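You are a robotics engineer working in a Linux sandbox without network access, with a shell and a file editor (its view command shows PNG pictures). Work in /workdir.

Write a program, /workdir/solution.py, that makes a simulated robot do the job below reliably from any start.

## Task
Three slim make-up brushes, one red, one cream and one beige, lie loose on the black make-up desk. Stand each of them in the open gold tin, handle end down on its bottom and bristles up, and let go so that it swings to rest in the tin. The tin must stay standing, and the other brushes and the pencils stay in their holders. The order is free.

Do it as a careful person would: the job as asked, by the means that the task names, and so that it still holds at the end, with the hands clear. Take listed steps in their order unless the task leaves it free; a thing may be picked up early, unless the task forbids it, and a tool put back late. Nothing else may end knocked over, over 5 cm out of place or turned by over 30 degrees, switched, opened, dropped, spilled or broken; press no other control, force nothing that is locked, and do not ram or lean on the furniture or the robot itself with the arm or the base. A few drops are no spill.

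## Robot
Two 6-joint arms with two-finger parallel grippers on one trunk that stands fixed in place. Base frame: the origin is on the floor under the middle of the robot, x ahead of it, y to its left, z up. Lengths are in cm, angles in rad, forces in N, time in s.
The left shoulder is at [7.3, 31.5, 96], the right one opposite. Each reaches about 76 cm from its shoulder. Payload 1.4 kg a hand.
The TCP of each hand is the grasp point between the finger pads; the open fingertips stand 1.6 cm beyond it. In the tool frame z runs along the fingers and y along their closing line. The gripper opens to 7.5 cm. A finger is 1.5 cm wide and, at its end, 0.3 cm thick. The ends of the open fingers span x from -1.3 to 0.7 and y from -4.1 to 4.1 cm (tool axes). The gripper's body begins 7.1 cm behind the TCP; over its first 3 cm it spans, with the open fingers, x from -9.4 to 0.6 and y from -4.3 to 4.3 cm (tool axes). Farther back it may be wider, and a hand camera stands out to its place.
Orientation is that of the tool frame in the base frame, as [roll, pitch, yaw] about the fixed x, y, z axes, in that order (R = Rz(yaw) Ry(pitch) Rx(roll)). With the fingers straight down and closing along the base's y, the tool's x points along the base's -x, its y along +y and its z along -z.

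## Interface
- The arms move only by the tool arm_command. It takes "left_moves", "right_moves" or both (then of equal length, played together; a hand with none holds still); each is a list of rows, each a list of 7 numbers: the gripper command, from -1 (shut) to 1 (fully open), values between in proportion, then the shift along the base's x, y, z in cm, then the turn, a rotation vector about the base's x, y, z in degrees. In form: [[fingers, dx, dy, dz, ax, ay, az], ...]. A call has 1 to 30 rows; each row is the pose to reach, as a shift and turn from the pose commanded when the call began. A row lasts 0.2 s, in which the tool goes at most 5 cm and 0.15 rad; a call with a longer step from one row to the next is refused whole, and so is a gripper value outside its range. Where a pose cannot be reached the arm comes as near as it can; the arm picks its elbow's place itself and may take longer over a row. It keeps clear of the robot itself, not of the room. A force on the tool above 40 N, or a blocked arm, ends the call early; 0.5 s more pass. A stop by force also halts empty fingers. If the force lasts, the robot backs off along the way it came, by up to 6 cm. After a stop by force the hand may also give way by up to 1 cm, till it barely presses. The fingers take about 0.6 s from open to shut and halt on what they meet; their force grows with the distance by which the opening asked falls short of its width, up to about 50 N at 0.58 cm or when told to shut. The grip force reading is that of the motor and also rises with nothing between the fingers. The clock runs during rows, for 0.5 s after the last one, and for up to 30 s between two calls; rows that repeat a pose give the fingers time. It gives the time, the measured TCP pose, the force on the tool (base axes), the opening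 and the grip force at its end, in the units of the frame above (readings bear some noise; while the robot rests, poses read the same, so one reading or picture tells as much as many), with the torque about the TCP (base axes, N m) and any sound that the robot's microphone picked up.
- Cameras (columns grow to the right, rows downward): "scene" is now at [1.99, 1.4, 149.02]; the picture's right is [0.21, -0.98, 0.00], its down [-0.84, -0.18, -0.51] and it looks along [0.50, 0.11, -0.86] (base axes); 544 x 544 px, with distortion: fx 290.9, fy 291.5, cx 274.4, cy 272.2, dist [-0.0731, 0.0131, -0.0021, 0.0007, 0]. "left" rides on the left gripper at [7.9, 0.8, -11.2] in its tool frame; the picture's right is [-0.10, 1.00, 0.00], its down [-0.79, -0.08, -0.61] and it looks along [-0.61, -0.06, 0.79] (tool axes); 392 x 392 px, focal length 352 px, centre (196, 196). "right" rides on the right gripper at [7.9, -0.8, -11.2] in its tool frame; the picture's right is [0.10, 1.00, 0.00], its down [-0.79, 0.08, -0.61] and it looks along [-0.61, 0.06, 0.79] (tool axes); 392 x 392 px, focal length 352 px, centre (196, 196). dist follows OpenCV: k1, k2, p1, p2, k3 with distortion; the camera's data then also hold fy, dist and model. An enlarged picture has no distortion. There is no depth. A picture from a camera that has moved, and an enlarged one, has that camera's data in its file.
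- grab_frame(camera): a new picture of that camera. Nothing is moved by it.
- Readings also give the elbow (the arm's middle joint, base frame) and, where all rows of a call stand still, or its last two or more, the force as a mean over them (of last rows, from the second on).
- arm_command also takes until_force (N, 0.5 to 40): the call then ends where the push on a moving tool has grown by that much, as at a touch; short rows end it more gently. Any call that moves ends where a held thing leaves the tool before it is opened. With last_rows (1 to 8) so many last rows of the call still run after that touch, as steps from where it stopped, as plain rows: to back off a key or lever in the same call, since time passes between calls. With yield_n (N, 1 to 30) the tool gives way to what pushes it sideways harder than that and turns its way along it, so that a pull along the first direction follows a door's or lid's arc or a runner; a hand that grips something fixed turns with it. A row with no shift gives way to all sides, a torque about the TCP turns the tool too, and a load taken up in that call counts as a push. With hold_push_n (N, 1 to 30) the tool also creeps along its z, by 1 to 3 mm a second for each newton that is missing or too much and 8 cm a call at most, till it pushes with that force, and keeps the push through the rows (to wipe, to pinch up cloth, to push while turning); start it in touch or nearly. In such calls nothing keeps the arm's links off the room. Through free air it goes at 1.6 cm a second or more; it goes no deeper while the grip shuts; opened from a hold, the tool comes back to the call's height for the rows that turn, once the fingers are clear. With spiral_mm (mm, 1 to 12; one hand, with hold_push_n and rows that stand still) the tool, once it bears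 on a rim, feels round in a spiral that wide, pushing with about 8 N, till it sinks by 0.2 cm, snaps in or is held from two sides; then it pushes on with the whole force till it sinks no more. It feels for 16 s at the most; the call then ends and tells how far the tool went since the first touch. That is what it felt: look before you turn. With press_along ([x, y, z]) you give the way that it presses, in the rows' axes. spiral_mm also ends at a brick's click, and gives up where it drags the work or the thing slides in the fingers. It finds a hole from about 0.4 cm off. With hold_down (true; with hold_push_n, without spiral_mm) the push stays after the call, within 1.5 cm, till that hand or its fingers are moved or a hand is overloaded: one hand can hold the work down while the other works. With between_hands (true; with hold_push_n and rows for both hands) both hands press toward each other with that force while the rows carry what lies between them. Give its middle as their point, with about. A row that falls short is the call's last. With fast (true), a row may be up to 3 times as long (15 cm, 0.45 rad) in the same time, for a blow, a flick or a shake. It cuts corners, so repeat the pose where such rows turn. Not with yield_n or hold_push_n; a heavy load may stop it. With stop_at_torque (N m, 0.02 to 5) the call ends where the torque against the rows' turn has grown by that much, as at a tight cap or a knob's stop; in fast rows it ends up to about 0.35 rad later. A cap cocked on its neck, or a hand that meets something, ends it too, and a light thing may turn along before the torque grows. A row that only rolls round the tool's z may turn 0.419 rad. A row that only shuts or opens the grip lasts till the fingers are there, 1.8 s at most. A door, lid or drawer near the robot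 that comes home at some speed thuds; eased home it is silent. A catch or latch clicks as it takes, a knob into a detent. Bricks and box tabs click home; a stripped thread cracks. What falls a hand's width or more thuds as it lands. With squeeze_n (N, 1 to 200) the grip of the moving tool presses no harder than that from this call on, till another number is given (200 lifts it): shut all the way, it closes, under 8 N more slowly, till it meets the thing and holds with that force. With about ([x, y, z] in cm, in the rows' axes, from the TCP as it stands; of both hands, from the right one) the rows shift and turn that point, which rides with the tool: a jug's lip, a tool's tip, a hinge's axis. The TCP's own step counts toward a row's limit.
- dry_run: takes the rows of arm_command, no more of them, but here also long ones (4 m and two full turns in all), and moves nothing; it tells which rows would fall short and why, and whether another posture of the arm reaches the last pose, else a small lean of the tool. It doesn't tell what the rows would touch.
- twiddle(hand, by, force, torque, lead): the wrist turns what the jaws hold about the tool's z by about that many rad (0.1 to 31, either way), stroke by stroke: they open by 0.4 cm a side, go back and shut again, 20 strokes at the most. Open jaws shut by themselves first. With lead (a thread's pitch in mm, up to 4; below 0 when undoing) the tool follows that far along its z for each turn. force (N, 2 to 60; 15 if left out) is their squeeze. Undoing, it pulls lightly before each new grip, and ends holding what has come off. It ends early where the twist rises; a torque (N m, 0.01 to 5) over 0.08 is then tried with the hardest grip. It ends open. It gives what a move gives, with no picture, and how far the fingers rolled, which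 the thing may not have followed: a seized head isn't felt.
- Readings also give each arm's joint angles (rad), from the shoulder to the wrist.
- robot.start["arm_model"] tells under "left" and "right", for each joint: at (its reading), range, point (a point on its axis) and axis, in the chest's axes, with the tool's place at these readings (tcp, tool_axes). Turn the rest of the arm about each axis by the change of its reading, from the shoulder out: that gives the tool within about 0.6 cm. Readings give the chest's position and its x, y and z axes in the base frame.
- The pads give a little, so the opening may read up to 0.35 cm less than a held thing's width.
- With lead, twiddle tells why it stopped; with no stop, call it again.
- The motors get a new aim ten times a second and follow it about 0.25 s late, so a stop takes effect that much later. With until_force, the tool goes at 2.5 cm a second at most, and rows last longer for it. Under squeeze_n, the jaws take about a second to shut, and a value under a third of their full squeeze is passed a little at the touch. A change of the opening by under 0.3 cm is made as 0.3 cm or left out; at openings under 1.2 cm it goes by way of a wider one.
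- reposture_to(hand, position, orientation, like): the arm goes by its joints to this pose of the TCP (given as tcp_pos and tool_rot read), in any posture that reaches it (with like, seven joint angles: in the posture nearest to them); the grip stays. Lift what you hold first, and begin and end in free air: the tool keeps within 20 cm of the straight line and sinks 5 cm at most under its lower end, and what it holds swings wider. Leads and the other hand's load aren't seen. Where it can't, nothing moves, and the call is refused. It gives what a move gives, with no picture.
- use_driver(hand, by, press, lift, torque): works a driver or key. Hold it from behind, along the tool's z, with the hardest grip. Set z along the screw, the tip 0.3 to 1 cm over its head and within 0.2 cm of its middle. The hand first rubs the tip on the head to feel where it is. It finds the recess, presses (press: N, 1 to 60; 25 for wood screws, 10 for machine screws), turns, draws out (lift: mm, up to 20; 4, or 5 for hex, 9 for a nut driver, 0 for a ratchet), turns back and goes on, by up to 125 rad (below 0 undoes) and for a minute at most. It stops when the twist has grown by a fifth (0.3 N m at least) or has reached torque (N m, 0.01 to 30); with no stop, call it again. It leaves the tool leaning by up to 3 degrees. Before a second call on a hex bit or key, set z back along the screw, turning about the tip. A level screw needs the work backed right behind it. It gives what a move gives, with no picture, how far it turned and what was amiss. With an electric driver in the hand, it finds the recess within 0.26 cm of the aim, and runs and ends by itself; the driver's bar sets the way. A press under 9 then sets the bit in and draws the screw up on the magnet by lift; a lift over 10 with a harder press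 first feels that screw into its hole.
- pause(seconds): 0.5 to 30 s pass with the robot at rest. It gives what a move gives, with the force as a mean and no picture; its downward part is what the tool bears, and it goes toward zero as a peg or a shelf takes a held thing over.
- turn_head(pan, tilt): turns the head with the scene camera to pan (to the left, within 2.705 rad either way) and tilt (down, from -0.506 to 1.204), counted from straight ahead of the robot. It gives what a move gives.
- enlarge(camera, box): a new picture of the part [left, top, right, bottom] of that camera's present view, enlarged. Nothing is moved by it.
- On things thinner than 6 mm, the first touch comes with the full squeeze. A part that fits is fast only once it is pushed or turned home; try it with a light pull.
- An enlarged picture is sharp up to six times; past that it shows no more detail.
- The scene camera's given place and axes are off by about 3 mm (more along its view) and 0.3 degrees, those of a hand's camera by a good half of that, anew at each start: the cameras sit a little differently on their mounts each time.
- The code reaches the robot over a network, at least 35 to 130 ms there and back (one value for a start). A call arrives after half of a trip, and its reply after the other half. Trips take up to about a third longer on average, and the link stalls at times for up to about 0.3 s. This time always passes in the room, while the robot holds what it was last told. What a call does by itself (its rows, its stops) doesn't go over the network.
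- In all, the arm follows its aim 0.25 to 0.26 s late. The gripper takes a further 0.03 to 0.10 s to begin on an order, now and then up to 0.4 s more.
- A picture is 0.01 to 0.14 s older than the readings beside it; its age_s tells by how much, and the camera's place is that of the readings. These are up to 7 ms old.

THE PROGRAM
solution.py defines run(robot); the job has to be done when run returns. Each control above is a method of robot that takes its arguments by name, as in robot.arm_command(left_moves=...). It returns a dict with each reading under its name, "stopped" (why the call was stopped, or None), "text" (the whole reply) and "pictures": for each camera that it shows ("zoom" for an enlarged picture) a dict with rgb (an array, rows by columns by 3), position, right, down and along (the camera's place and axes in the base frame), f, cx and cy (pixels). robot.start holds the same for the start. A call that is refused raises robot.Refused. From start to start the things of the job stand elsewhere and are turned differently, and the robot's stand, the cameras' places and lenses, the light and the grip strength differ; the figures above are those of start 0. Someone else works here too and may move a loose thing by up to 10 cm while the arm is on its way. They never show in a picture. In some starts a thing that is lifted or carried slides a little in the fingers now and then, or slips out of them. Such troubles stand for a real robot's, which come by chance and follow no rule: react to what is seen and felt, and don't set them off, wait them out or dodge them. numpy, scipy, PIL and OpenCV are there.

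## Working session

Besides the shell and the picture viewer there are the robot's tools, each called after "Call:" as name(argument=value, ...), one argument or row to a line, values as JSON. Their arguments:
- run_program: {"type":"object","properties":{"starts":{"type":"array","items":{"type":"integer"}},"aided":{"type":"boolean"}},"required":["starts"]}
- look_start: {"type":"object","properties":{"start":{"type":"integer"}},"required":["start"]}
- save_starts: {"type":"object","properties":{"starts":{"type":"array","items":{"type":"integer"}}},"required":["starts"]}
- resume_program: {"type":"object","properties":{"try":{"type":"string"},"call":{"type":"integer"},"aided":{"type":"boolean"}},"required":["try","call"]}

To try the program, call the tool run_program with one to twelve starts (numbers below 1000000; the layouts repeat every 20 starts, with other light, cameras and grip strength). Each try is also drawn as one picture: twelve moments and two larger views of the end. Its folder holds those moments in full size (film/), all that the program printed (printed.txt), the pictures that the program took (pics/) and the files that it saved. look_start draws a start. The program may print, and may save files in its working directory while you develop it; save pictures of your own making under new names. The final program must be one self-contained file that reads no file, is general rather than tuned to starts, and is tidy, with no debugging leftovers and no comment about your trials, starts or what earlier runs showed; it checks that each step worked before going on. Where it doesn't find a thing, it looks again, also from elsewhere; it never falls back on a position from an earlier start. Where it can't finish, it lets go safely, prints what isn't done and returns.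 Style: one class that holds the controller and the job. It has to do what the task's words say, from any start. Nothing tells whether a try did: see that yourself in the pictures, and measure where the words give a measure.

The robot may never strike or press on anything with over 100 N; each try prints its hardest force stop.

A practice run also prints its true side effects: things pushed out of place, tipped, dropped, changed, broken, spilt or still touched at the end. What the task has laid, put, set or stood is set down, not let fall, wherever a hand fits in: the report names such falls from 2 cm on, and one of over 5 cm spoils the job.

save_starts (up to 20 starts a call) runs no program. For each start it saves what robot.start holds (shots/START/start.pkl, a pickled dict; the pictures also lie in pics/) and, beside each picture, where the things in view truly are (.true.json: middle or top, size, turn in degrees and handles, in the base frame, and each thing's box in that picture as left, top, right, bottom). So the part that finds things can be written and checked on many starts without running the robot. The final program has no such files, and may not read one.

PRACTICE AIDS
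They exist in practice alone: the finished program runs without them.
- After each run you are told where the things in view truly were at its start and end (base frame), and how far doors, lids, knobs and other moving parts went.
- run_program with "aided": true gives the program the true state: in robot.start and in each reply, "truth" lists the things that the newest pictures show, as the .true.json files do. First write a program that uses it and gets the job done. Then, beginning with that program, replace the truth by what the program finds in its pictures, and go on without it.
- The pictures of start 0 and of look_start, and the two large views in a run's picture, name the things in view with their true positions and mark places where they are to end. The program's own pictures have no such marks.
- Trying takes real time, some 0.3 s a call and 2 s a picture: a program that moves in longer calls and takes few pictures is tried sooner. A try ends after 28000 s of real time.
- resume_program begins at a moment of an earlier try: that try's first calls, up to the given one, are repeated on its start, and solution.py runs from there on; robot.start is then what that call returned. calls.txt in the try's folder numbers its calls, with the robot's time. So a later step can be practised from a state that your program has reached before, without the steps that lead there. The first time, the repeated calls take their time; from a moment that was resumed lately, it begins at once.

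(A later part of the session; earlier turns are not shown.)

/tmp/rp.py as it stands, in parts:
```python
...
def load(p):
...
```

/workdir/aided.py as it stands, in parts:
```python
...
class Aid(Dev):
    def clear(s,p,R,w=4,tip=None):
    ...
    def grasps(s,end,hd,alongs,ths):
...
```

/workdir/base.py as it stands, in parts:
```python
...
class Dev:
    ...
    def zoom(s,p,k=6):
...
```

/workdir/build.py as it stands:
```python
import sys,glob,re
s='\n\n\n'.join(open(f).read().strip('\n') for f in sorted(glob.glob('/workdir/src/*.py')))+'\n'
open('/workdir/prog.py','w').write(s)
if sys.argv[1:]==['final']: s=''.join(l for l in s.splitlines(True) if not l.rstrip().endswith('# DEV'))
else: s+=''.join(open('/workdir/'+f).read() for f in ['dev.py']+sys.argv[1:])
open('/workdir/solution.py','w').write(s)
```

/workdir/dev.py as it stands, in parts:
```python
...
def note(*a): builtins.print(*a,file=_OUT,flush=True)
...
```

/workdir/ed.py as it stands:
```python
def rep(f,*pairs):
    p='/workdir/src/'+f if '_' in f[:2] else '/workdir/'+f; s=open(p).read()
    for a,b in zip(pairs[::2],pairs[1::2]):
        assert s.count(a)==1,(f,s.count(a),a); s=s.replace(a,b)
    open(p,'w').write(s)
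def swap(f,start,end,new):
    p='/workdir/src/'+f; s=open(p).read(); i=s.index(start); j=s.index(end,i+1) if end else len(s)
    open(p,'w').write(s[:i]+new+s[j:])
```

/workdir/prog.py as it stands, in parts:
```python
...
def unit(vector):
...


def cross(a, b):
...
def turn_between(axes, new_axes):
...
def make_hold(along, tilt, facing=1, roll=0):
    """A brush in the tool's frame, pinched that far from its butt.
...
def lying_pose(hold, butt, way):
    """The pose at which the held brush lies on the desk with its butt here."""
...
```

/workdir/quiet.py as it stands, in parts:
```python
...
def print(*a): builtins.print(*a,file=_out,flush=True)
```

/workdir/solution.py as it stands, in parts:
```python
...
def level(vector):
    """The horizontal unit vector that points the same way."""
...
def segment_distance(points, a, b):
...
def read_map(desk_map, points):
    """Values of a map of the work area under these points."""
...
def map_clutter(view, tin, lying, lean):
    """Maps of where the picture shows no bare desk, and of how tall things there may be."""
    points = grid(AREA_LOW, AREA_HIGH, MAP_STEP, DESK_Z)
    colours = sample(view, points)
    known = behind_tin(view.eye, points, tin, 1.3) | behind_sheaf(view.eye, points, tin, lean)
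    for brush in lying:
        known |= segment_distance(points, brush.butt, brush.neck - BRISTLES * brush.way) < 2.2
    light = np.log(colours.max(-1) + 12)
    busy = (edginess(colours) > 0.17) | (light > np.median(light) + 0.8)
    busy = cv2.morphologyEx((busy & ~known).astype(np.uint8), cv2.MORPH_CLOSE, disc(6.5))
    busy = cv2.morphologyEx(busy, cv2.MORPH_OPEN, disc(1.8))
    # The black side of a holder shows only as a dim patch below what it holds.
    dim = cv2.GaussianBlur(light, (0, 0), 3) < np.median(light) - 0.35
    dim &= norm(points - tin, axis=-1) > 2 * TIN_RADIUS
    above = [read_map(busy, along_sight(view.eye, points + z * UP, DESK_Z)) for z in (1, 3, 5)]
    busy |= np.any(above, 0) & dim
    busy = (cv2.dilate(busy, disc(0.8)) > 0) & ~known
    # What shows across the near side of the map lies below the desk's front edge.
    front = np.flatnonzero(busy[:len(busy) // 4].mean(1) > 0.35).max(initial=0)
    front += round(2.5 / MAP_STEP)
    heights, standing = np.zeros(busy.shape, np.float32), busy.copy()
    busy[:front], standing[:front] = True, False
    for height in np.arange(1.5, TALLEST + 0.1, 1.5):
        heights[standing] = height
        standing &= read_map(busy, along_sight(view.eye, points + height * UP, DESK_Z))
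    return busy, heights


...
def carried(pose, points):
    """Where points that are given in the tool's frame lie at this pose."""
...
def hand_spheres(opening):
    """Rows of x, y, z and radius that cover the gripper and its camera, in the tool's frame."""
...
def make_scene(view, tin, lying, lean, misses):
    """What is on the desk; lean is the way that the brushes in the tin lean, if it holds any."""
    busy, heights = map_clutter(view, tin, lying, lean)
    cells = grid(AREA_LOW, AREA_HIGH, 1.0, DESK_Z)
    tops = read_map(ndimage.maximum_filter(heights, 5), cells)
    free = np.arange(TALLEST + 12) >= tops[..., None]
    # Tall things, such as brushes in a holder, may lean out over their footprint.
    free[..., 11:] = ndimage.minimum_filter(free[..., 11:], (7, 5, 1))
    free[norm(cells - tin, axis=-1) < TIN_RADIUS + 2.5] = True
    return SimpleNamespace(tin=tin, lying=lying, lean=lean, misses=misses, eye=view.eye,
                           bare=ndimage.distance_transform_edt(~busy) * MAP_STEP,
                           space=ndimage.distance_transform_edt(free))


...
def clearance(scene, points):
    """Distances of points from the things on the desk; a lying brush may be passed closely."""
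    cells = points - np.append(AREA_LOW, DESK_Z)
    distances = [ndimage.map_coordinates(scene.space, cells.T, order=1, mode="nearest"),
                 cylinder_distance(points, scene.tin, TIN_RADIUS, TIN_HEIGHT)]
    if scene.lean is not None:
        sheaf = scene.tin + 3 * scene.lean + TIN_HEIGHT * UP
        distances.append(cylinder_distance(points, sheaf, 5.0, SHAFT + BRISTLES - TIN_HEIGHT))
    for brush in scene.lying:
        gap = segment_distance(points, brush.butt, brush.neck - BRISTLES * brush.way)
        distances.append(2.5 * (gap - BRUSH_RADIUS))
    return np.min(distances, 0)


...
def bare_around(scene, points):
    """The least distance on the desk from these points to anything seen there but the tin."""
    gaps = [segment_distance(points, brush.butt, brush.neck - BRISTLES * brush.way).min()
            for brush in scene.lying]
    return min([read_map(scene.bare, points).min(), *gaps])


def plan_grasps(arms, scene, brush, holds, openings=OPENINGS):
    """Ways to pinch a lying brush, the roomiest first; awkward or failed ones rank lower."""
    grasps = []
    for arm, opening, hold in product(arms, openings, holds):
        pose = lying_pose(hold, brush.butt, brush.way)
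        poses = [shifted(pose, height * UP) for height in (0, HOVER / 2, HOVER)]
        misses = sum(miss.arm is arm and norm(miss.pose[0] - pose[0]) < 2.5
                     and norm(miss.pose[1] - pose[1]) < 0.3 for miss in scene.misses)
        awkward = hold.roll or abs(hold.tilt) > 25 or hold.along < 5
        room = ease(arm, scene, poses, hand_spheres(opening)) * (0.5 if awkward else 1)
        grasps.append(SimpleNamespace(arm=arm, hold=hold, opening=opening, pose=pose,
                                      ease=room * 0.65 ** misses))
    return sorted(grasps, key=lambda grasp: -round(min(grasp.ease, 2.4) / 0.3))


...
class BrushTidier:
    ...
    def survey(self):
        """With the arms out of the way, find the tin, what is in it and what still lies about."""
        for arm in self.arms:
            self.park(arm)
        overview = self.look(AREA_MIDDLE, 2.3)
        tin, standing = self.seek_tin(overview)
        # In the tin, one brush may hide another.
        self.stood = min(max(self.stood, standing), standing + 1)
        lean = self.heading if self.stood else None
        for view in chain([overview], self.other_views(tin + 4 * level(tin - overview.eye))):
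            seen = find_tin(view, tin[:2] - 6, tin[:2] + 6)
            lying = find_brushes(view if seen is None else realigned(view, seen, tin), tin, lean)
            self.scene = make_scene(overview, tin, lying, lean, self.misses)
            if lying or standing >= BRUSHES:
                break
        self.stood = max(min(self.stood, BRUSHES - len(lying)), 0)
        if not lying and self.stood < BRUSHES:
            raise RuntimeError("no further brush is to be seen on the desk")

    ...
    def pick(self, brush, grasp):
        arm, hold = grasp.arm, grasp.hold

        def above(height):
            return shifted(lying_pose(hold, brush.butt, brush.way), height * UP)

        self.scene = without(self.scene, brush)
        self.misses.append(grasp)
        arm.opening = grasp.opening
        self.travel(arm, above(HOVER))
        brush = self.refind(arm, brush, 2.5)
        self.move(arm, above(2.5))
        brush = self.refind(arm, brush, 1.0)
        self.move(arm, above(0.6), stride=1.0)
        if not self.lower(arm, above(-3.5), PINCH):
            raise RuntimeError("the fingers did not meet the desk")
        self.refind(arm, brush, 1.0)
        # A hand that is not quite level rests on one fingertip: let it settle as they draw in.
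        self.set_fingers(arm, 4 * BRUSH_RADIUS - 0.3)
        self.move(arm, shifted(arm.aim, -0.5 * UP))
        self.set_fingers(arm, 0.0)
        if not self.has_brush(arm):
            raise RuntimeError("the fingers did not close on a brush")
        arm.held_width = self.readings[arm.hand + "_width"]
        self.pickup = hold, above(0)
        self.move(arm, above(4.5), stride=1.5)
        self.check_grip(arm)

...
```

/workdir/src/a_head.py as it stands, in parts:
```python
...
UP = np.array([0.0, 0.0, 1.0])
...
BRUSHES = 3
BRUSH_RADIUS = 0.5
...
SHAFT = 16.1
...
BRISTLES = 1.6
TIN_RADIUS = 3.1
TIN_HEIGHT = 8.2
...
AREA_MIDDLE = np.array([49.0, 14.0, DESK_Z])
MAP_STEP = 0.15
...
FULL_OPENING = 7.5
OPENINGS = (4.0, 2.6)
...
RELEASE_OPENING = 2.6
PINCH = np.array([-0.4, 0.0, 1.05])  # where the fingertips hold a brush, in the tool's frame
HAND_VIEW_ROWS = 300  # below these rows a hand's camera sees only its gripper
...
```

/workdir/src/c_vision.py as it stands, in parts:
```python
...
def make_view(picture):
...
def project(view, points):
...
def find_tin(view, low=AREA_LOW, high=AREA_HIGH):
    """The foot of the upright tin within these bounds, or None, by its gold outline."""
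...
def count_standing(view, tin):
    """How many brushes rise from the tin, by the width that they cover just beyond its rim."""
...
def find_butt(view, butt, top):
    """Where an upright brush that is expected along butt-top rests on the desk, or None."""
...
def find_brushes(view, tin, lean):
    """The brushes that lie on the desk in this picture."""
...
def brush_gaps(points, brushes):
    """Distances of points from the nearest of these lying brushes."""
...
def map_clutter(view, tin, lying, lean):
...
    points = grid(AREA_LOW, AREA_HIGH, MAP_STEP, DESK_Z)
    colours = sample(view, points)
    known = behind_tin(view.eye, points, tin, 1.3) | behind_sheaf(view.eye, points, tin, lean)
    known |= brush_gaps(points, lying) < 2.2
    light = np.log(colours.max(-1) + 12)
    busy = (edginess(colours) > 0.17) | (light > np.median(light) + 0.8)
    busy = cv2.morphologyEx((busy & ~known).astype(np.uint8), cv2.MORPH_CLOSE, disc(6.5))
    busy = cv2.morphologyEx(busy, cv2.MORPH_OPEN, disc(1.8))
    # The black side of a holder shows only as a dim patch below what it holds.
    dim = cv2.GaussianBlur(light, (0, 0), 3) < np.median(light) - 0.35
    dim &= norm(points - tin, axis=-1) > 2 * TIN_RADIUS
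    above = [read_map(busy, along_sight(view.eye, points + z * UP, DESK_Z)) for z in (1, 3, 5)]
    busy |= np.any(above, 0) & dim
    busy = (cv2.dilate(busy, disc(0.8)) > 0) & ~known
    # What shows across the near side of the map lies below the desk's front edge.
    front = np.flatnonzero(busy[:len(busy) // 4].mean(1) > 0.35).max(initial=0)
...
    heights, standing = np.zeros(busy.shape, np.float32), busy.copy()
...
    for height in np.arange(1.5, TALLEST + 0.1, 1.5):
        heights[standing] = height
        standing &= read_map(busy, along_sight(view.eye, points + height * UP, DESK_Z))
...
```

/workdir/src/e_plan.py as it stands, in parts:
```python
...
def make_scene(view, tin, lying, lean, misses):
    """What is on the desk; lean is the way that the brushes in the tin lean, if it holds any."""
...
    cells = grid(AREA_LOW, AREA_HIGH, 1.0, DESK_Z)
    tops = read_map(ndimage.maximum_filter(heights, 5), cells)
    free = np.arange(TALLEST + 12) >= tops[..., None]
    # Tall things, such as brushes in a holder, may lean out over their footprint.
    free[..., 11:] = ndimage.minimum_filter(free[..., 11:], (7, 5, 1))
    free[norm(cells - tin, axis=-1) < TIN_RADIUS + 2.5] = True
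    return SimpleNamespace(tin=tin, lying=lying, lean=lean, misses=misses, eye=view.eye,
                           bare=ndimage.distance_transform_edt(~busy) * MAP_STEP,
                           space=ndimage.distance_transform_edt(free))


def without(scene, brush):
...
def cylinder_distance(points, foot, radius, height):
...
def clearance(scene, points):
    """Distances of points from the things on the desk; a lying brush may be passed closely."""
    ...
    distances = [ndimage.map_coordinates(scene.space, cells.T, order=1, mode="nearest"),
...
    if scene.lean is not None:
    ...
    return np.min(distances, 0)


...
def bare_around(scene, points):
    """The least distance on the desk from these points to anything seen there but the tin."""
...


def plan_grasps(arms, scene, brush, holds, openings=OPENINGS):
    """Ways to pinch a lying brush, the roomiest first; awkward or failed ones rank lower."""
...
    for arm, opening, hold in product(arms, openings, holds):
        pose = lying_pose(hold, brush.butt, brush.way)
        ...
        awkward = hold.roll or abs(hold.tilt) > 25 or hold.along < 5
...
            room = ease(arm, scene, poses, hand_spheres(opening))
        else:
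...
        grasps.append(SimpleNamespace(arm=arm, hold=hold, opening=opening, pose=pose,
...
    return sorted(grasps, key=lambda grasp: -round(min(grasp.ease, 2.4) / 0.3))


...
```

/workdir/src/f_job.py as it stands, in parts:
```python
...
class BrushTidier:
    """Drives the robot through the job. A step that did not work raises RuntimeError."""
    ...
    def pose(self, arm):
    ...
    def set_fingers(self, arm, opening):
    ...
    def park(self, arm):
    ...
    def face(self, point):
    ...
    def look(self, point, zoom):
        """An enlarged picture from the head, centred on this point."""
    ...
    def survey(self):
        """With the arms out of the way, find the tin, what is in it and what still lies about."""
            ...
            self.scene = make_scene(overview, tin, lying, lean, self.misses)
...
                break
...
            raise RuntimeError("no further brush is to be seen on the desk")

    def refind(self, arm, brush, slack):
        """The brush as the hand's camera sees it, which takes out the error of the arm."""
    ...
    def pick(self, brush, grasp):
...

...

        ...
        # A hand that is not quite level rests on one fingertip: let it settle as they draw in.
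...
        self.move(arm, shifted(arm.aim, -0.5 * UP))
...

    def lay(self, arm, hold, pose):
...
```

View /workdir/my/reg.png

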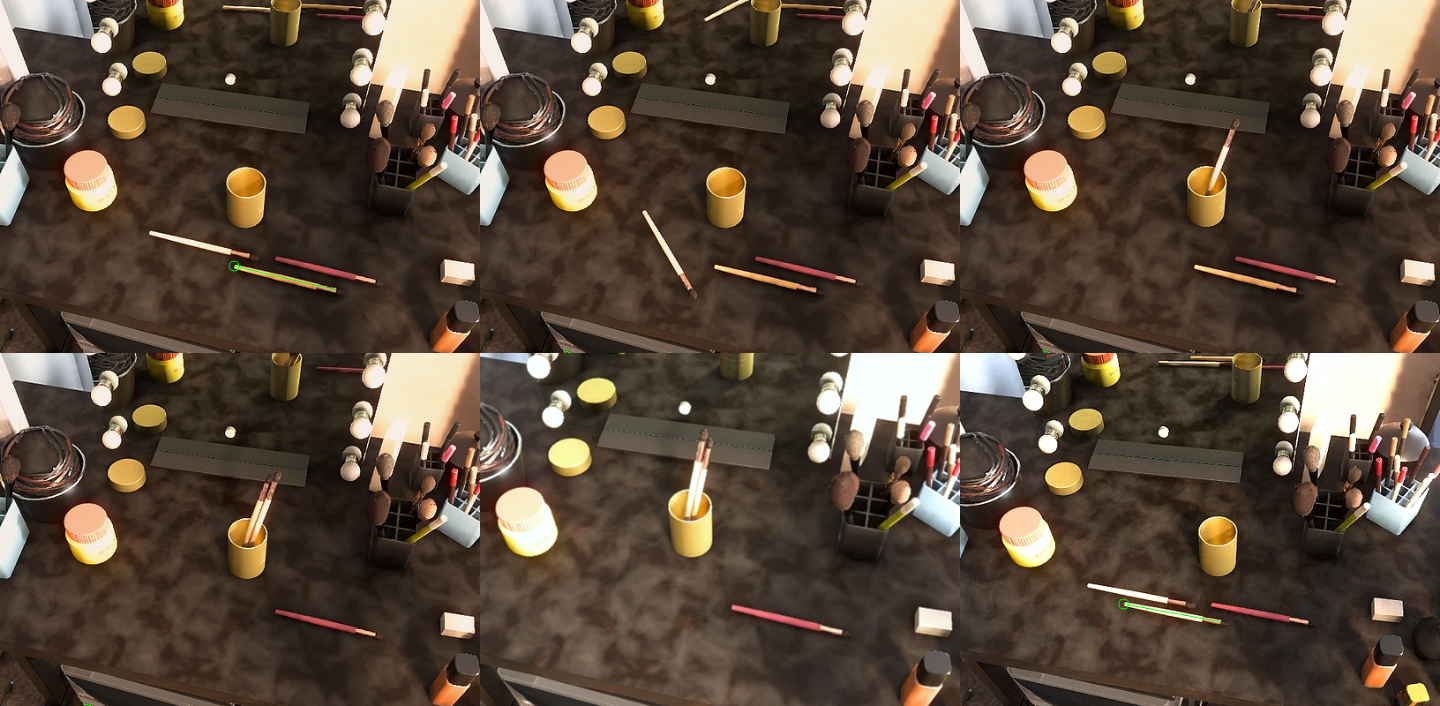

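```bash
cd /workdir && python - <<'E'
from ed import *
rep('c_vision.py','''    """Maps of where the picture shows no bare desk, and of how tall things there may be."""''',
'''    """Where the picture shows no bare desk, how tall things there may be, and the desk's front."""''',
'''    front += round(2.5 / MAP_STEP)
''','''    brink = front + round(2.5 / MAP_STEP)
''',
'busy[:front], standing[:front] = True, False','busy[:brink], standing[:brink] = True, False',
'    return busy, heights','    return busy, heights, points[front, 0, 0]')
rep('e_plan.py','''    busy, heights = map_clutter(view, tin, lying, lean)
''','''    busy, heights, front = map_clutter(view, tin, lying, lean)
    lying = [brush for brush in lying if (brush.butt[0] + brush.neck[0]) / 2 > front]
''',
'''    for brush in scene.lying:
        gap = segment_distance(points, brush.butt, brush.neck - BRISTLES * brush.way)
        distances.append(2.5 * (gap - BRUSH_RADIUS))
''','',
'''                 cylinder_distance(points, scene.tin, TIN_RADIUS, TIN_HEIGHT)]''',
'''                 cylinder_distance(points, scene.tin, TIN_RADIUS, TIN_HEIGHT),
                 2.5 * (brush_gaps(points, scene.lying) - BRUSH_RADIUS)]''',
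'''    gaps = [segment_distance(points, brush.butt, brush.neck - BRISTLES * brush.way).min()
            for brush in scene.lying]
    return min([read_map(scene.bare, points).min(), *gaps])''',
'''    return min(read_map(scene.bare, points).min(), brush_gaps(points, scene.lying).min())''',
'''    grasps = []
''','''    grasps, alone = [], SimpleNamespace(**{**vars(scene), "lying": []})
''',
'''        room = ease(arm, scene, poses, hand_spheres(opening)) * (0.5 if awkward else 1)
        grasps.append(SimpleNamespace(arm=arm, hold=hold, opening=opening, pose=pose,
                                      ease=room * 0.65 ** misses))''',
'''        gap = brush_gaps(carried(pose, PINCH), scene.lying)
        if gap > 2.3:
            room = ease(arm, scene, poses, hand_spheres(opening))
        else:
            # As a last resort, a fingertip wedges in beside the next brush, which rolls aside.
            opening = SNUG_OPENING
            room = ease(arm, alone, poses, hand_spheres(opening)) * gap / 8
        grasps.append(SimpleNamespace(arm=arm, hold=hold, opening=opening, pose=pose,
                                      ease=room * (0.5 if awkward else 1) * 0.65 ** misses))''')
rep('a_head.py','OPENINGS = (4.0, 2.6)\n','OPENINGS = (4.0, 2.6)\nSNUG_OPENING = 1.7\n')
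rep('f_job.py','self.set_fingers(arm, 4 * BRUSH_RADIUS - 0.3)','self.set_fingers(arm, SNUG_OPENING)',
'''            if lying or standing >= BRUSHES:
                break
        self.stood = max(min(self.stood, BRUSHES - len(lying)), 0)
        if not lying and self.stood < BRUSHES:''','''            if self.scene.lying or standing >= BRUSHES:
                break
        self.stood = max(min(self.stood, BRUSHES - len(self.scene.lying)), 0)
        if not self.scene.lying and self.stood < BRUSHES:''')
E
python build.py && cp final_v1.py solution.py
cat > /tmp/fr.py <<'E'
exec(open('/tmp/rp.py').read())
import glob, prog, final_v1 as old
from multiprocessing import Pool
def one(run):
    out=[]; Z=sorted(glob.glob(run+'/pics/*zoom.png'))
    if not Z: return out
    F=[json.load(open(z[:-4]+'.json'))['f'] for z in Z]
    for z,f in zip(Z,F):
        r=f/F[0]*2.3
        if r>4: continue
        v=load(z[:-4])
        if r<2.5:
            ov=v; tin=find_tin(v)
            if tin is None: continue
            lean=level(tin-np.array([7.3,31.5,96])) if count_standing(v,tin) else None
        if tin is None: continue
        N=find_brushes(v,tin,lean); O=old.find_brushes(v,tin,lean); front=map_clutter(ov,tin,N,lean)[2]
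        for b in N: out.append(('new' if all(norm(b.butt-o.butt)>0.5 or b.sure!=o.sure for o in O) else 'same',z[14:],round((b.butt[0]+b.neck[0])/2-front,1),b.butt[:2],b.sure,np.round(b.sides,2)))
        for o in O:
            if all(norm(b.butt-o.butt)>0.5 or b.sure!=o.sure for b in N): out.append(('lost',z[14:],0,o.butt[:2],o.sure,None))
    return out
if __name__=='__main__':
    R=sum(Pool(2).map(one,[r for g in sys.argv[1:] for r in sorted(glob.glob('/workdir/runs/'+g))]),[])
    S=[r for r in R if r[0]=='same']; print(len(S),'same; least front margins',sorted(r[2] for r in S)[:6],'least sides',sorted(r[5].min() for r in S)[:8])
    for r in R:
        if r[0]!='same': print(*r)
E
time OMP_NUM_THREADS=1 OPENBLAS_NUM_THREADS=1 python /tmp/fr.py '01[56]_*' | sed 's/np.float64//g'
```

```text
188 same; least front margins [(4.2), (7.5), (8.0), (8.6), (8.6), (8.7)] least sides [(0.86), (0.88), (0.89), (0.9), (0.9), (0.9), (0.9), (0.91)]
new 015_start1003/pics/016_zoom.png 12.9 [43.53 13.52] True [1.   0.98]
new 015_start1003/pics/047_zoom.png -6.6 [24.19 14.67] True [0.39 0.72]
new 015_start1003/pics/112_zoom.png -6.6 [24.18 14.65] True [0.4  0.71]
new 015_start1003/pics/203_zoom.png -6.6 [24.19 14.7 ] True [0.39 0.71]
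new 015_start1004/pics/135_zoom.png -6.2 [24.04 18.12] True [0.38 0.68]
new 015_start1008/pics/016_zoom.png 13.6 [43.84 25.8 ] True [0.93 0.96]
new 015_start1008/pics/144_zoom.png -6.1 [24.21 33.1 ] True [0.71 0.37]
new 016_start1015/pics/222_zoom.png -8.3 [26.97 19.6 ] True [0.47 0.87]
new 016_start1017/pics/111_zoom.png -6.2 [23.76 15.79] True [0.35 0.72]
new 016_start1018/pics/160_zoom.png -6.1 [24.31 33.55] True [0.71 0.39]
real	1m44.222s
user	3m17.996s
sys	0m4.385s
```

```bash
cd /workdir && cat > /tmp/rr.py <<'E'
exec(open('/tmp/rp.py').read())
import glob, pickle, prog, final_v1 as old
from multiprocessing import Pool
def one(f):
    out=[]
    for e in pickle.load(open(f,'rb')):
        if 'args' not in e: continue
        v=make_view(e['pic']); res=[]
        for M in (old,prog):
            if e['cam']=='zoom' or not isinstance(e['args'][0],dict):
                continue
            v.rgb=v.rgb[:HAND_VIEW_ROWS]; a=e['args'][1]; b=SimpleNamespace(butt=np.array(a['butt']),way=unit(a['way'])); b.neck=b.butt-SHAFT*b.way
            try: r=M.BrushTidier.refind(SimpleNamespace(look_from_hand=lambda arm:v),None,b,e['args'][2]); res.append(r.butt-12*r.way)
            except RuntimeError as x: res.append(None)
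        if res: out.append(('refind',f[14:-8],e['n'],*res))
    L=pickle.load(open(f,'rb'))
    for p,e in zip(L,L[1:]):
        if 'args' in e and not isinstance(e['args'][0],dict):
            z=e if e['cam']=='zoom' else p
            out.append(('butt',f[14:-8],z['n'],*[M.find_butt(make_view(z['pic']),np.array(e['args'][0]),np.array(e['args'][1])) for M in (old,prog)]))
    return out
if __name__=='__main__':
    R=sum(Pool(2).map(one,sorted(glob.glob('/workdir/runs/01[0-47]_*/log.pkl')+glob.glob('/workdir/runs/00[89]_*/log.pkl'))),[])
    print(Counter(r[0] for r in R))
    for k,f,n,a,b in R:
        if (a is None)!=(b is None) or (a is not None and norm(a-b)>0.25): print(k,f,n,a,b)
E
time OMP_NUM_THREADS=1 OPENBLAS_NUM_THREADS=1 python /tmp/rr.py; time OMP_NUM_THREADS=1 OPENBLAS_NUM_THREADS=1 timeout 450 python /tmp/fr.py '01[0-4]_*' | sed 's/np.float64//g'
```

```text
Counter({'refind': 663, 'butt': 142})
refind 009_start40 160 [51.34 25.38 74.5 ] [50.86 24.17 74.5 ]
refind 010_start63 143 [46.71 -6.52 74.5 ] [46.71 -5.97 74.5 ]
refind 011_start61 198 [62.9  18.37 74.5 ] [62.62 20.65 74.5 ]
369 same; least front margins [(4.0), (6.6), (6.8), (6.8), (6.8), (6.8)] least sides [(0.76), (0.76), (0.76), (0.8), (0.81), (0.84), (0.84), (0.87)]
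new 011_start69/pics/020_zoom.png 9.0 [45.06 21.81] False [0.76 0.98]
new 012_start66/pics/020_zoom.png 9.3 [39.46 21.6 ] False [0.75 0.98]
new 012_start66/pics/231_zoom.png -6.2 [23.89 18.6 ] True [0.37 0.68]
new 012_start73/pics/020_zoom.png -7.3 [23.69 20.15] True [0.42 0.81]
new 012_start73/pics/035_zoom.png 8.6 [39.66 22.38] False [0.98 0.77]
new 014_start74/pics/068_zoom.png -7.9 [27.55 18.85] True [0.48 0.87]
new 014_start74/pics/158_zoom.png -7.9 [27.56 18.79] True [0.47 0.88]
new 014_start78/pics/168_zoom.png -6.4 [23.96 18.19] True [0.38 0.71]
new 014_start93/pics/135_zoom.png -6.5 [24.22 18.87] True [0.38 0.7 ]
real	0m34.630s
user	1m0.917s
sys	0m3.657s

real	3m13.651s
user	6m9.112s
sys	0m7.580s
```

```bash
cd /workdir && python - <<'E'
exec(open('/tmp/rp.py').read())
import pickle, final_v1 as old
ims=[]
for z in ('011_start69/pics/020','012_start66/pics/020','012_start73/pics/035'):
    v=load('/workdir/runs/'+z+'_zoom'); tin=find_tin(v); im=v.rgb[...,::-1].astype(np.uint8).copy()
    for b in find_brushes(v,tin,None):
        s=b.shaft; print(z,b.butt,b.sure,'contrast %.2f len %.1f width %.2f'%(s.contrast,s.length,np.median(s.widths)),s.seen,np.median(s.colours,0))
        if not b.sure: cv2.line(im,*[tuple(project(v,e).astype(int)) for e in s.ends],(0,255,0),1)
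    ims.append(cv2.resize(im[50:442,50:442],(392,392)))
for f,n in (('009_start40',160),('010_start63',143),('011_start61',198)):
    e=[e for e in pickle.load(open(f'/workdir/runs/{f}/log.pkl','rb')) if e['n']==n][0]
    v=make_view(e['pic']); im=v.rgb[...,::-1].astype(np.uint8).copy(); v.rgb=v.rgb[:300]; a=e['args'][1]; butt=np.array(a['butt']); neck=butt-SHAFT*unit(a['way'])
    for fn,c in ((old.trace_shaft,(255,255,0)),(trace_shaft,(0,255,0))):
        s=fn(v,neck,butt,slack=e['args'][2]+.5); print(f,e['args'][2],s.ends,s.seen)
        for p in s.ends: cv2.circle(im,tuple(project(v,p).astype(int)),5+c[0]//80,c,1)
    ims.append(im)
cv2.imwrite('/workdir/my/reg2.png',np.vstack([np.hstack(ims[:3]),np.hstack(ims[3:])]))
E
```

```text
Traceback (most recent call last):
  File "<stdin>", line 6, in <module>
  File "/workdir/prog.py", line 383, in find_brushes
    slim &= in_picture(view, points) & ~behind_tin(view.eye, points, tin)
                                        ~~~~~~~~~~^^^^^^^^^^^^^^^^^^^^^^^
  File "/workdir/prog.py", line 158, in behind_tin
    offset = along_sight(eye, points, DESK_Z + height) - tin
             ~~~~~~~~~~~~~~~~~~~~~~~~~~~~~~~~~~~~~~~~~~^~~~~
TypeError: unsupported operand type(s) for -: 'float' and 'NoneType'
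```

View /workdir/my/reg2.png

```text
The path /workdir/my/reg2.png does not exist. Please provide a valid path.
```

```bash
cd /workdir && python - <<'E'
exec(open('/tmp/rp.py').read())
import pickle, final_v1 as old
ims=[]
for z in ('011_start69/pics/020','012_start66/pics/020','012_start73/pics/035'):
    v=load('/workdir/runs/'+z+'_zoom'); tin=find_tin(v); im=v.rgb[...,::-1].astype(np.uint8).copy()
    if tin is None: tin=np.array([90.,0,74])
    for b in find_brushes(v,tin,None):
        s=b.shaft; print(z,b.butt,b.sure,'contrast %.2f len %.1f width %.2f'%(s.contrast,s.length,np.median(s.widths)),s.seen,np.median(s.colours,0))
        if not b.sure: cv2.line(im,*[tuple(project(v,e).astype(int).tolist()) for e in s.ends],(0,255,0),1)
    ims.append(cv2.resize(im,(392,392),interpolation=cv2.INTER_AREA))
for f,n in (('009_start40',160),('010_start63',143),('011_start61',198)):
    e=[e for e in pickle.load(open(f'/workdir/runs/{f}/log.pkl','rb')) if e['n']==n][0]
    v=make_view(e['pic']); im=v.rgb[...,::-1].astype(np.uint8).copy(); v.rgb=v.rgb[:300]; a=e['args'][1]; butt=np.array(a['butt']); neck=butt-SHAFT*unit(a['way'])
    for fn,c in ((old.trace_shaft,(255,255,0)),(trace_shaft,(0,255,0))):
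        s=fn(v,neck,butt,slack=e['args'][2]+.5); print(f,e['args'][2],s.ends,s.seen)
        for p in s.ends: cv2.circle(im,tuple(project(v,p).astype(int).tolist()),5+c[0]//80,c,1)
    ims.append(im)
cv2.imwrite('/workdir/my/reg2.png',np.vstack([np.hstack(ims[:3]),np.hstack(ims[3:])]))
E
```

```text
011_start69/pics/020 [51.73 33.15 74.5 ] True contrast 1.25 len 17.0 width 1.04 [ True  True] [229.07 225.88 193.5 ]
011_start69/pics/020 [45.06 21.81 74.5 ] False contrast 1.21 len 11.1 width 1.03 [False  True] [229.68 223.95 177.06]
012_start66/pics/020 [46.02 32.93 74.5 ] False contrast 1.00 len 16.6 width 1.05 [False  True] [236.25 234.75 235.26]
012_start66/pics/020 [39.46 21.6  74.5 ] False contrast 0.90 len 9.9 width 0.99 [False  True] [236.71 235.29 231.34]
012_start73/pics/035 [46.12 33.73 74.5 ] True contrast 1.21 len 16.9 width 0.98 [ True  True] [253.16 252.32 223.53]
012_start73/pics/035 [47.08 12.75 74.5 ] False contrast 1.34 len 12.4 width 0.98 [False  True] [203.45  85.47  91.61]
012_start73/pics/035 [39.66 22.38 74.5 ] False contrast 1.06 len 11.8 width 0.98 [False  True] [252.98 252.56 221.14]
009_start40 1.0 [array([50.25, 22.74, 74.5 ]), array([53.61, 30.87, 74.5 ])] [ True False]
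009_start40 1.0 [array([49.32, 20.37, 74.5 ]), array([53.6 , 30.88, 74.5 ])] [ True False]
010_start63 1.0 [array([ 46.74, -10.62,  74.5 ]), array([46.63,  4.58, 74.5 ])] [ True False]
010_start63 1.0 [array([ 46.75, -10.07,  74.5 ]), array([46.63,  4.58, 74.5 ])] [ True False]
011_start61 2.5 [array([62.51, 21.65, 74.5 ]), array([61.63, 28.89, 74.5 ])] [False  True]
011_start61 2.5 [array([62.5 , 21.65, 74.5 ]), array([61.18, 32.57, 74.5 ])] [False  True]
```

View /workdir/my/reg2.png

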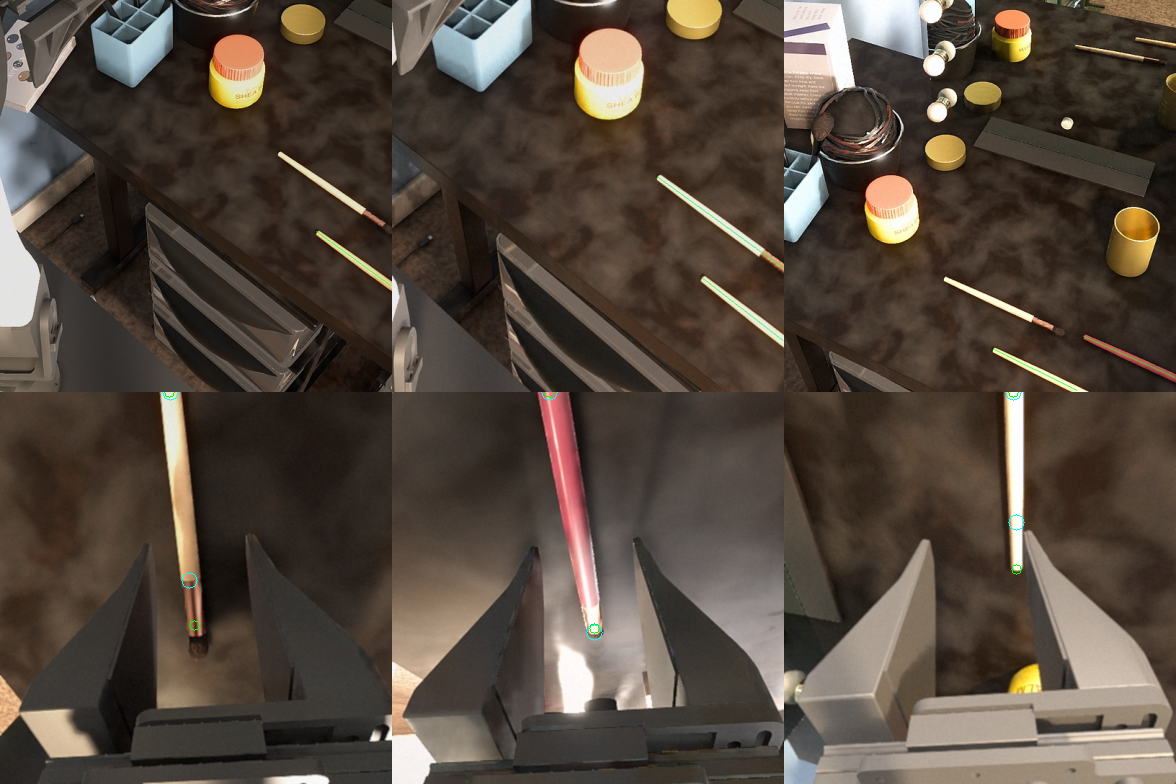

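```bash
cd /workdir && cat > xf.py <<'E'


# development: first lay one brush beside another; re-anchor both arms
_td=BrushTidier.tidy
def _tidy(self):
    self.face(AREA_MIDDLE); arm=self.arms[0]
    for a in self.arms: a.adrift=True
    self.survey()
    note('ANCHOR',[(self.pose(a)[0]-a.aim[0],np.degrees(turn_between(a.aim[1],self.pose(a)[1]))) for a in self.arms])
    k=int(self.robot.start['pictures']['scene']['rgb'].astype(int).sum())
    gap=(1.15,1.5,1.9,2.4)[k%4]; off=(0,-2.5,2.5)[k//4%3]
    B=sorted(self.scene.lying,key=lambda b:b.neck[0]); b,o=B[0],B[1+k//12%2]
    g=plan_grasps([arm],without(self.scene,b),b,[make_hold(8,0 if o.butt[1]>22 else 20)])[0]
    self.pick(b,g)
    err=carried(self.pickup[1],g.hold.butt)-b.butt
    self.scene=without(self.scene,o)
    self.lay(arm,g.hold,lying_pose(g.hold,o.butt+err+gap*cross(UP,o.way)+off*o.way,o.way))
    self.park(arm); self.look(AREA_MIDDLE,2.3); self.misses.clear()
    builtins.print('laid',gap,off,[(n[:3],t.get('centre'),t.get('turn')) for n,t in _T.items() if 'brush' in n])
    _td(self)
BrushTidier.tidy=_tidy
E
python build.py xf.py
```

```text
(no output)
```

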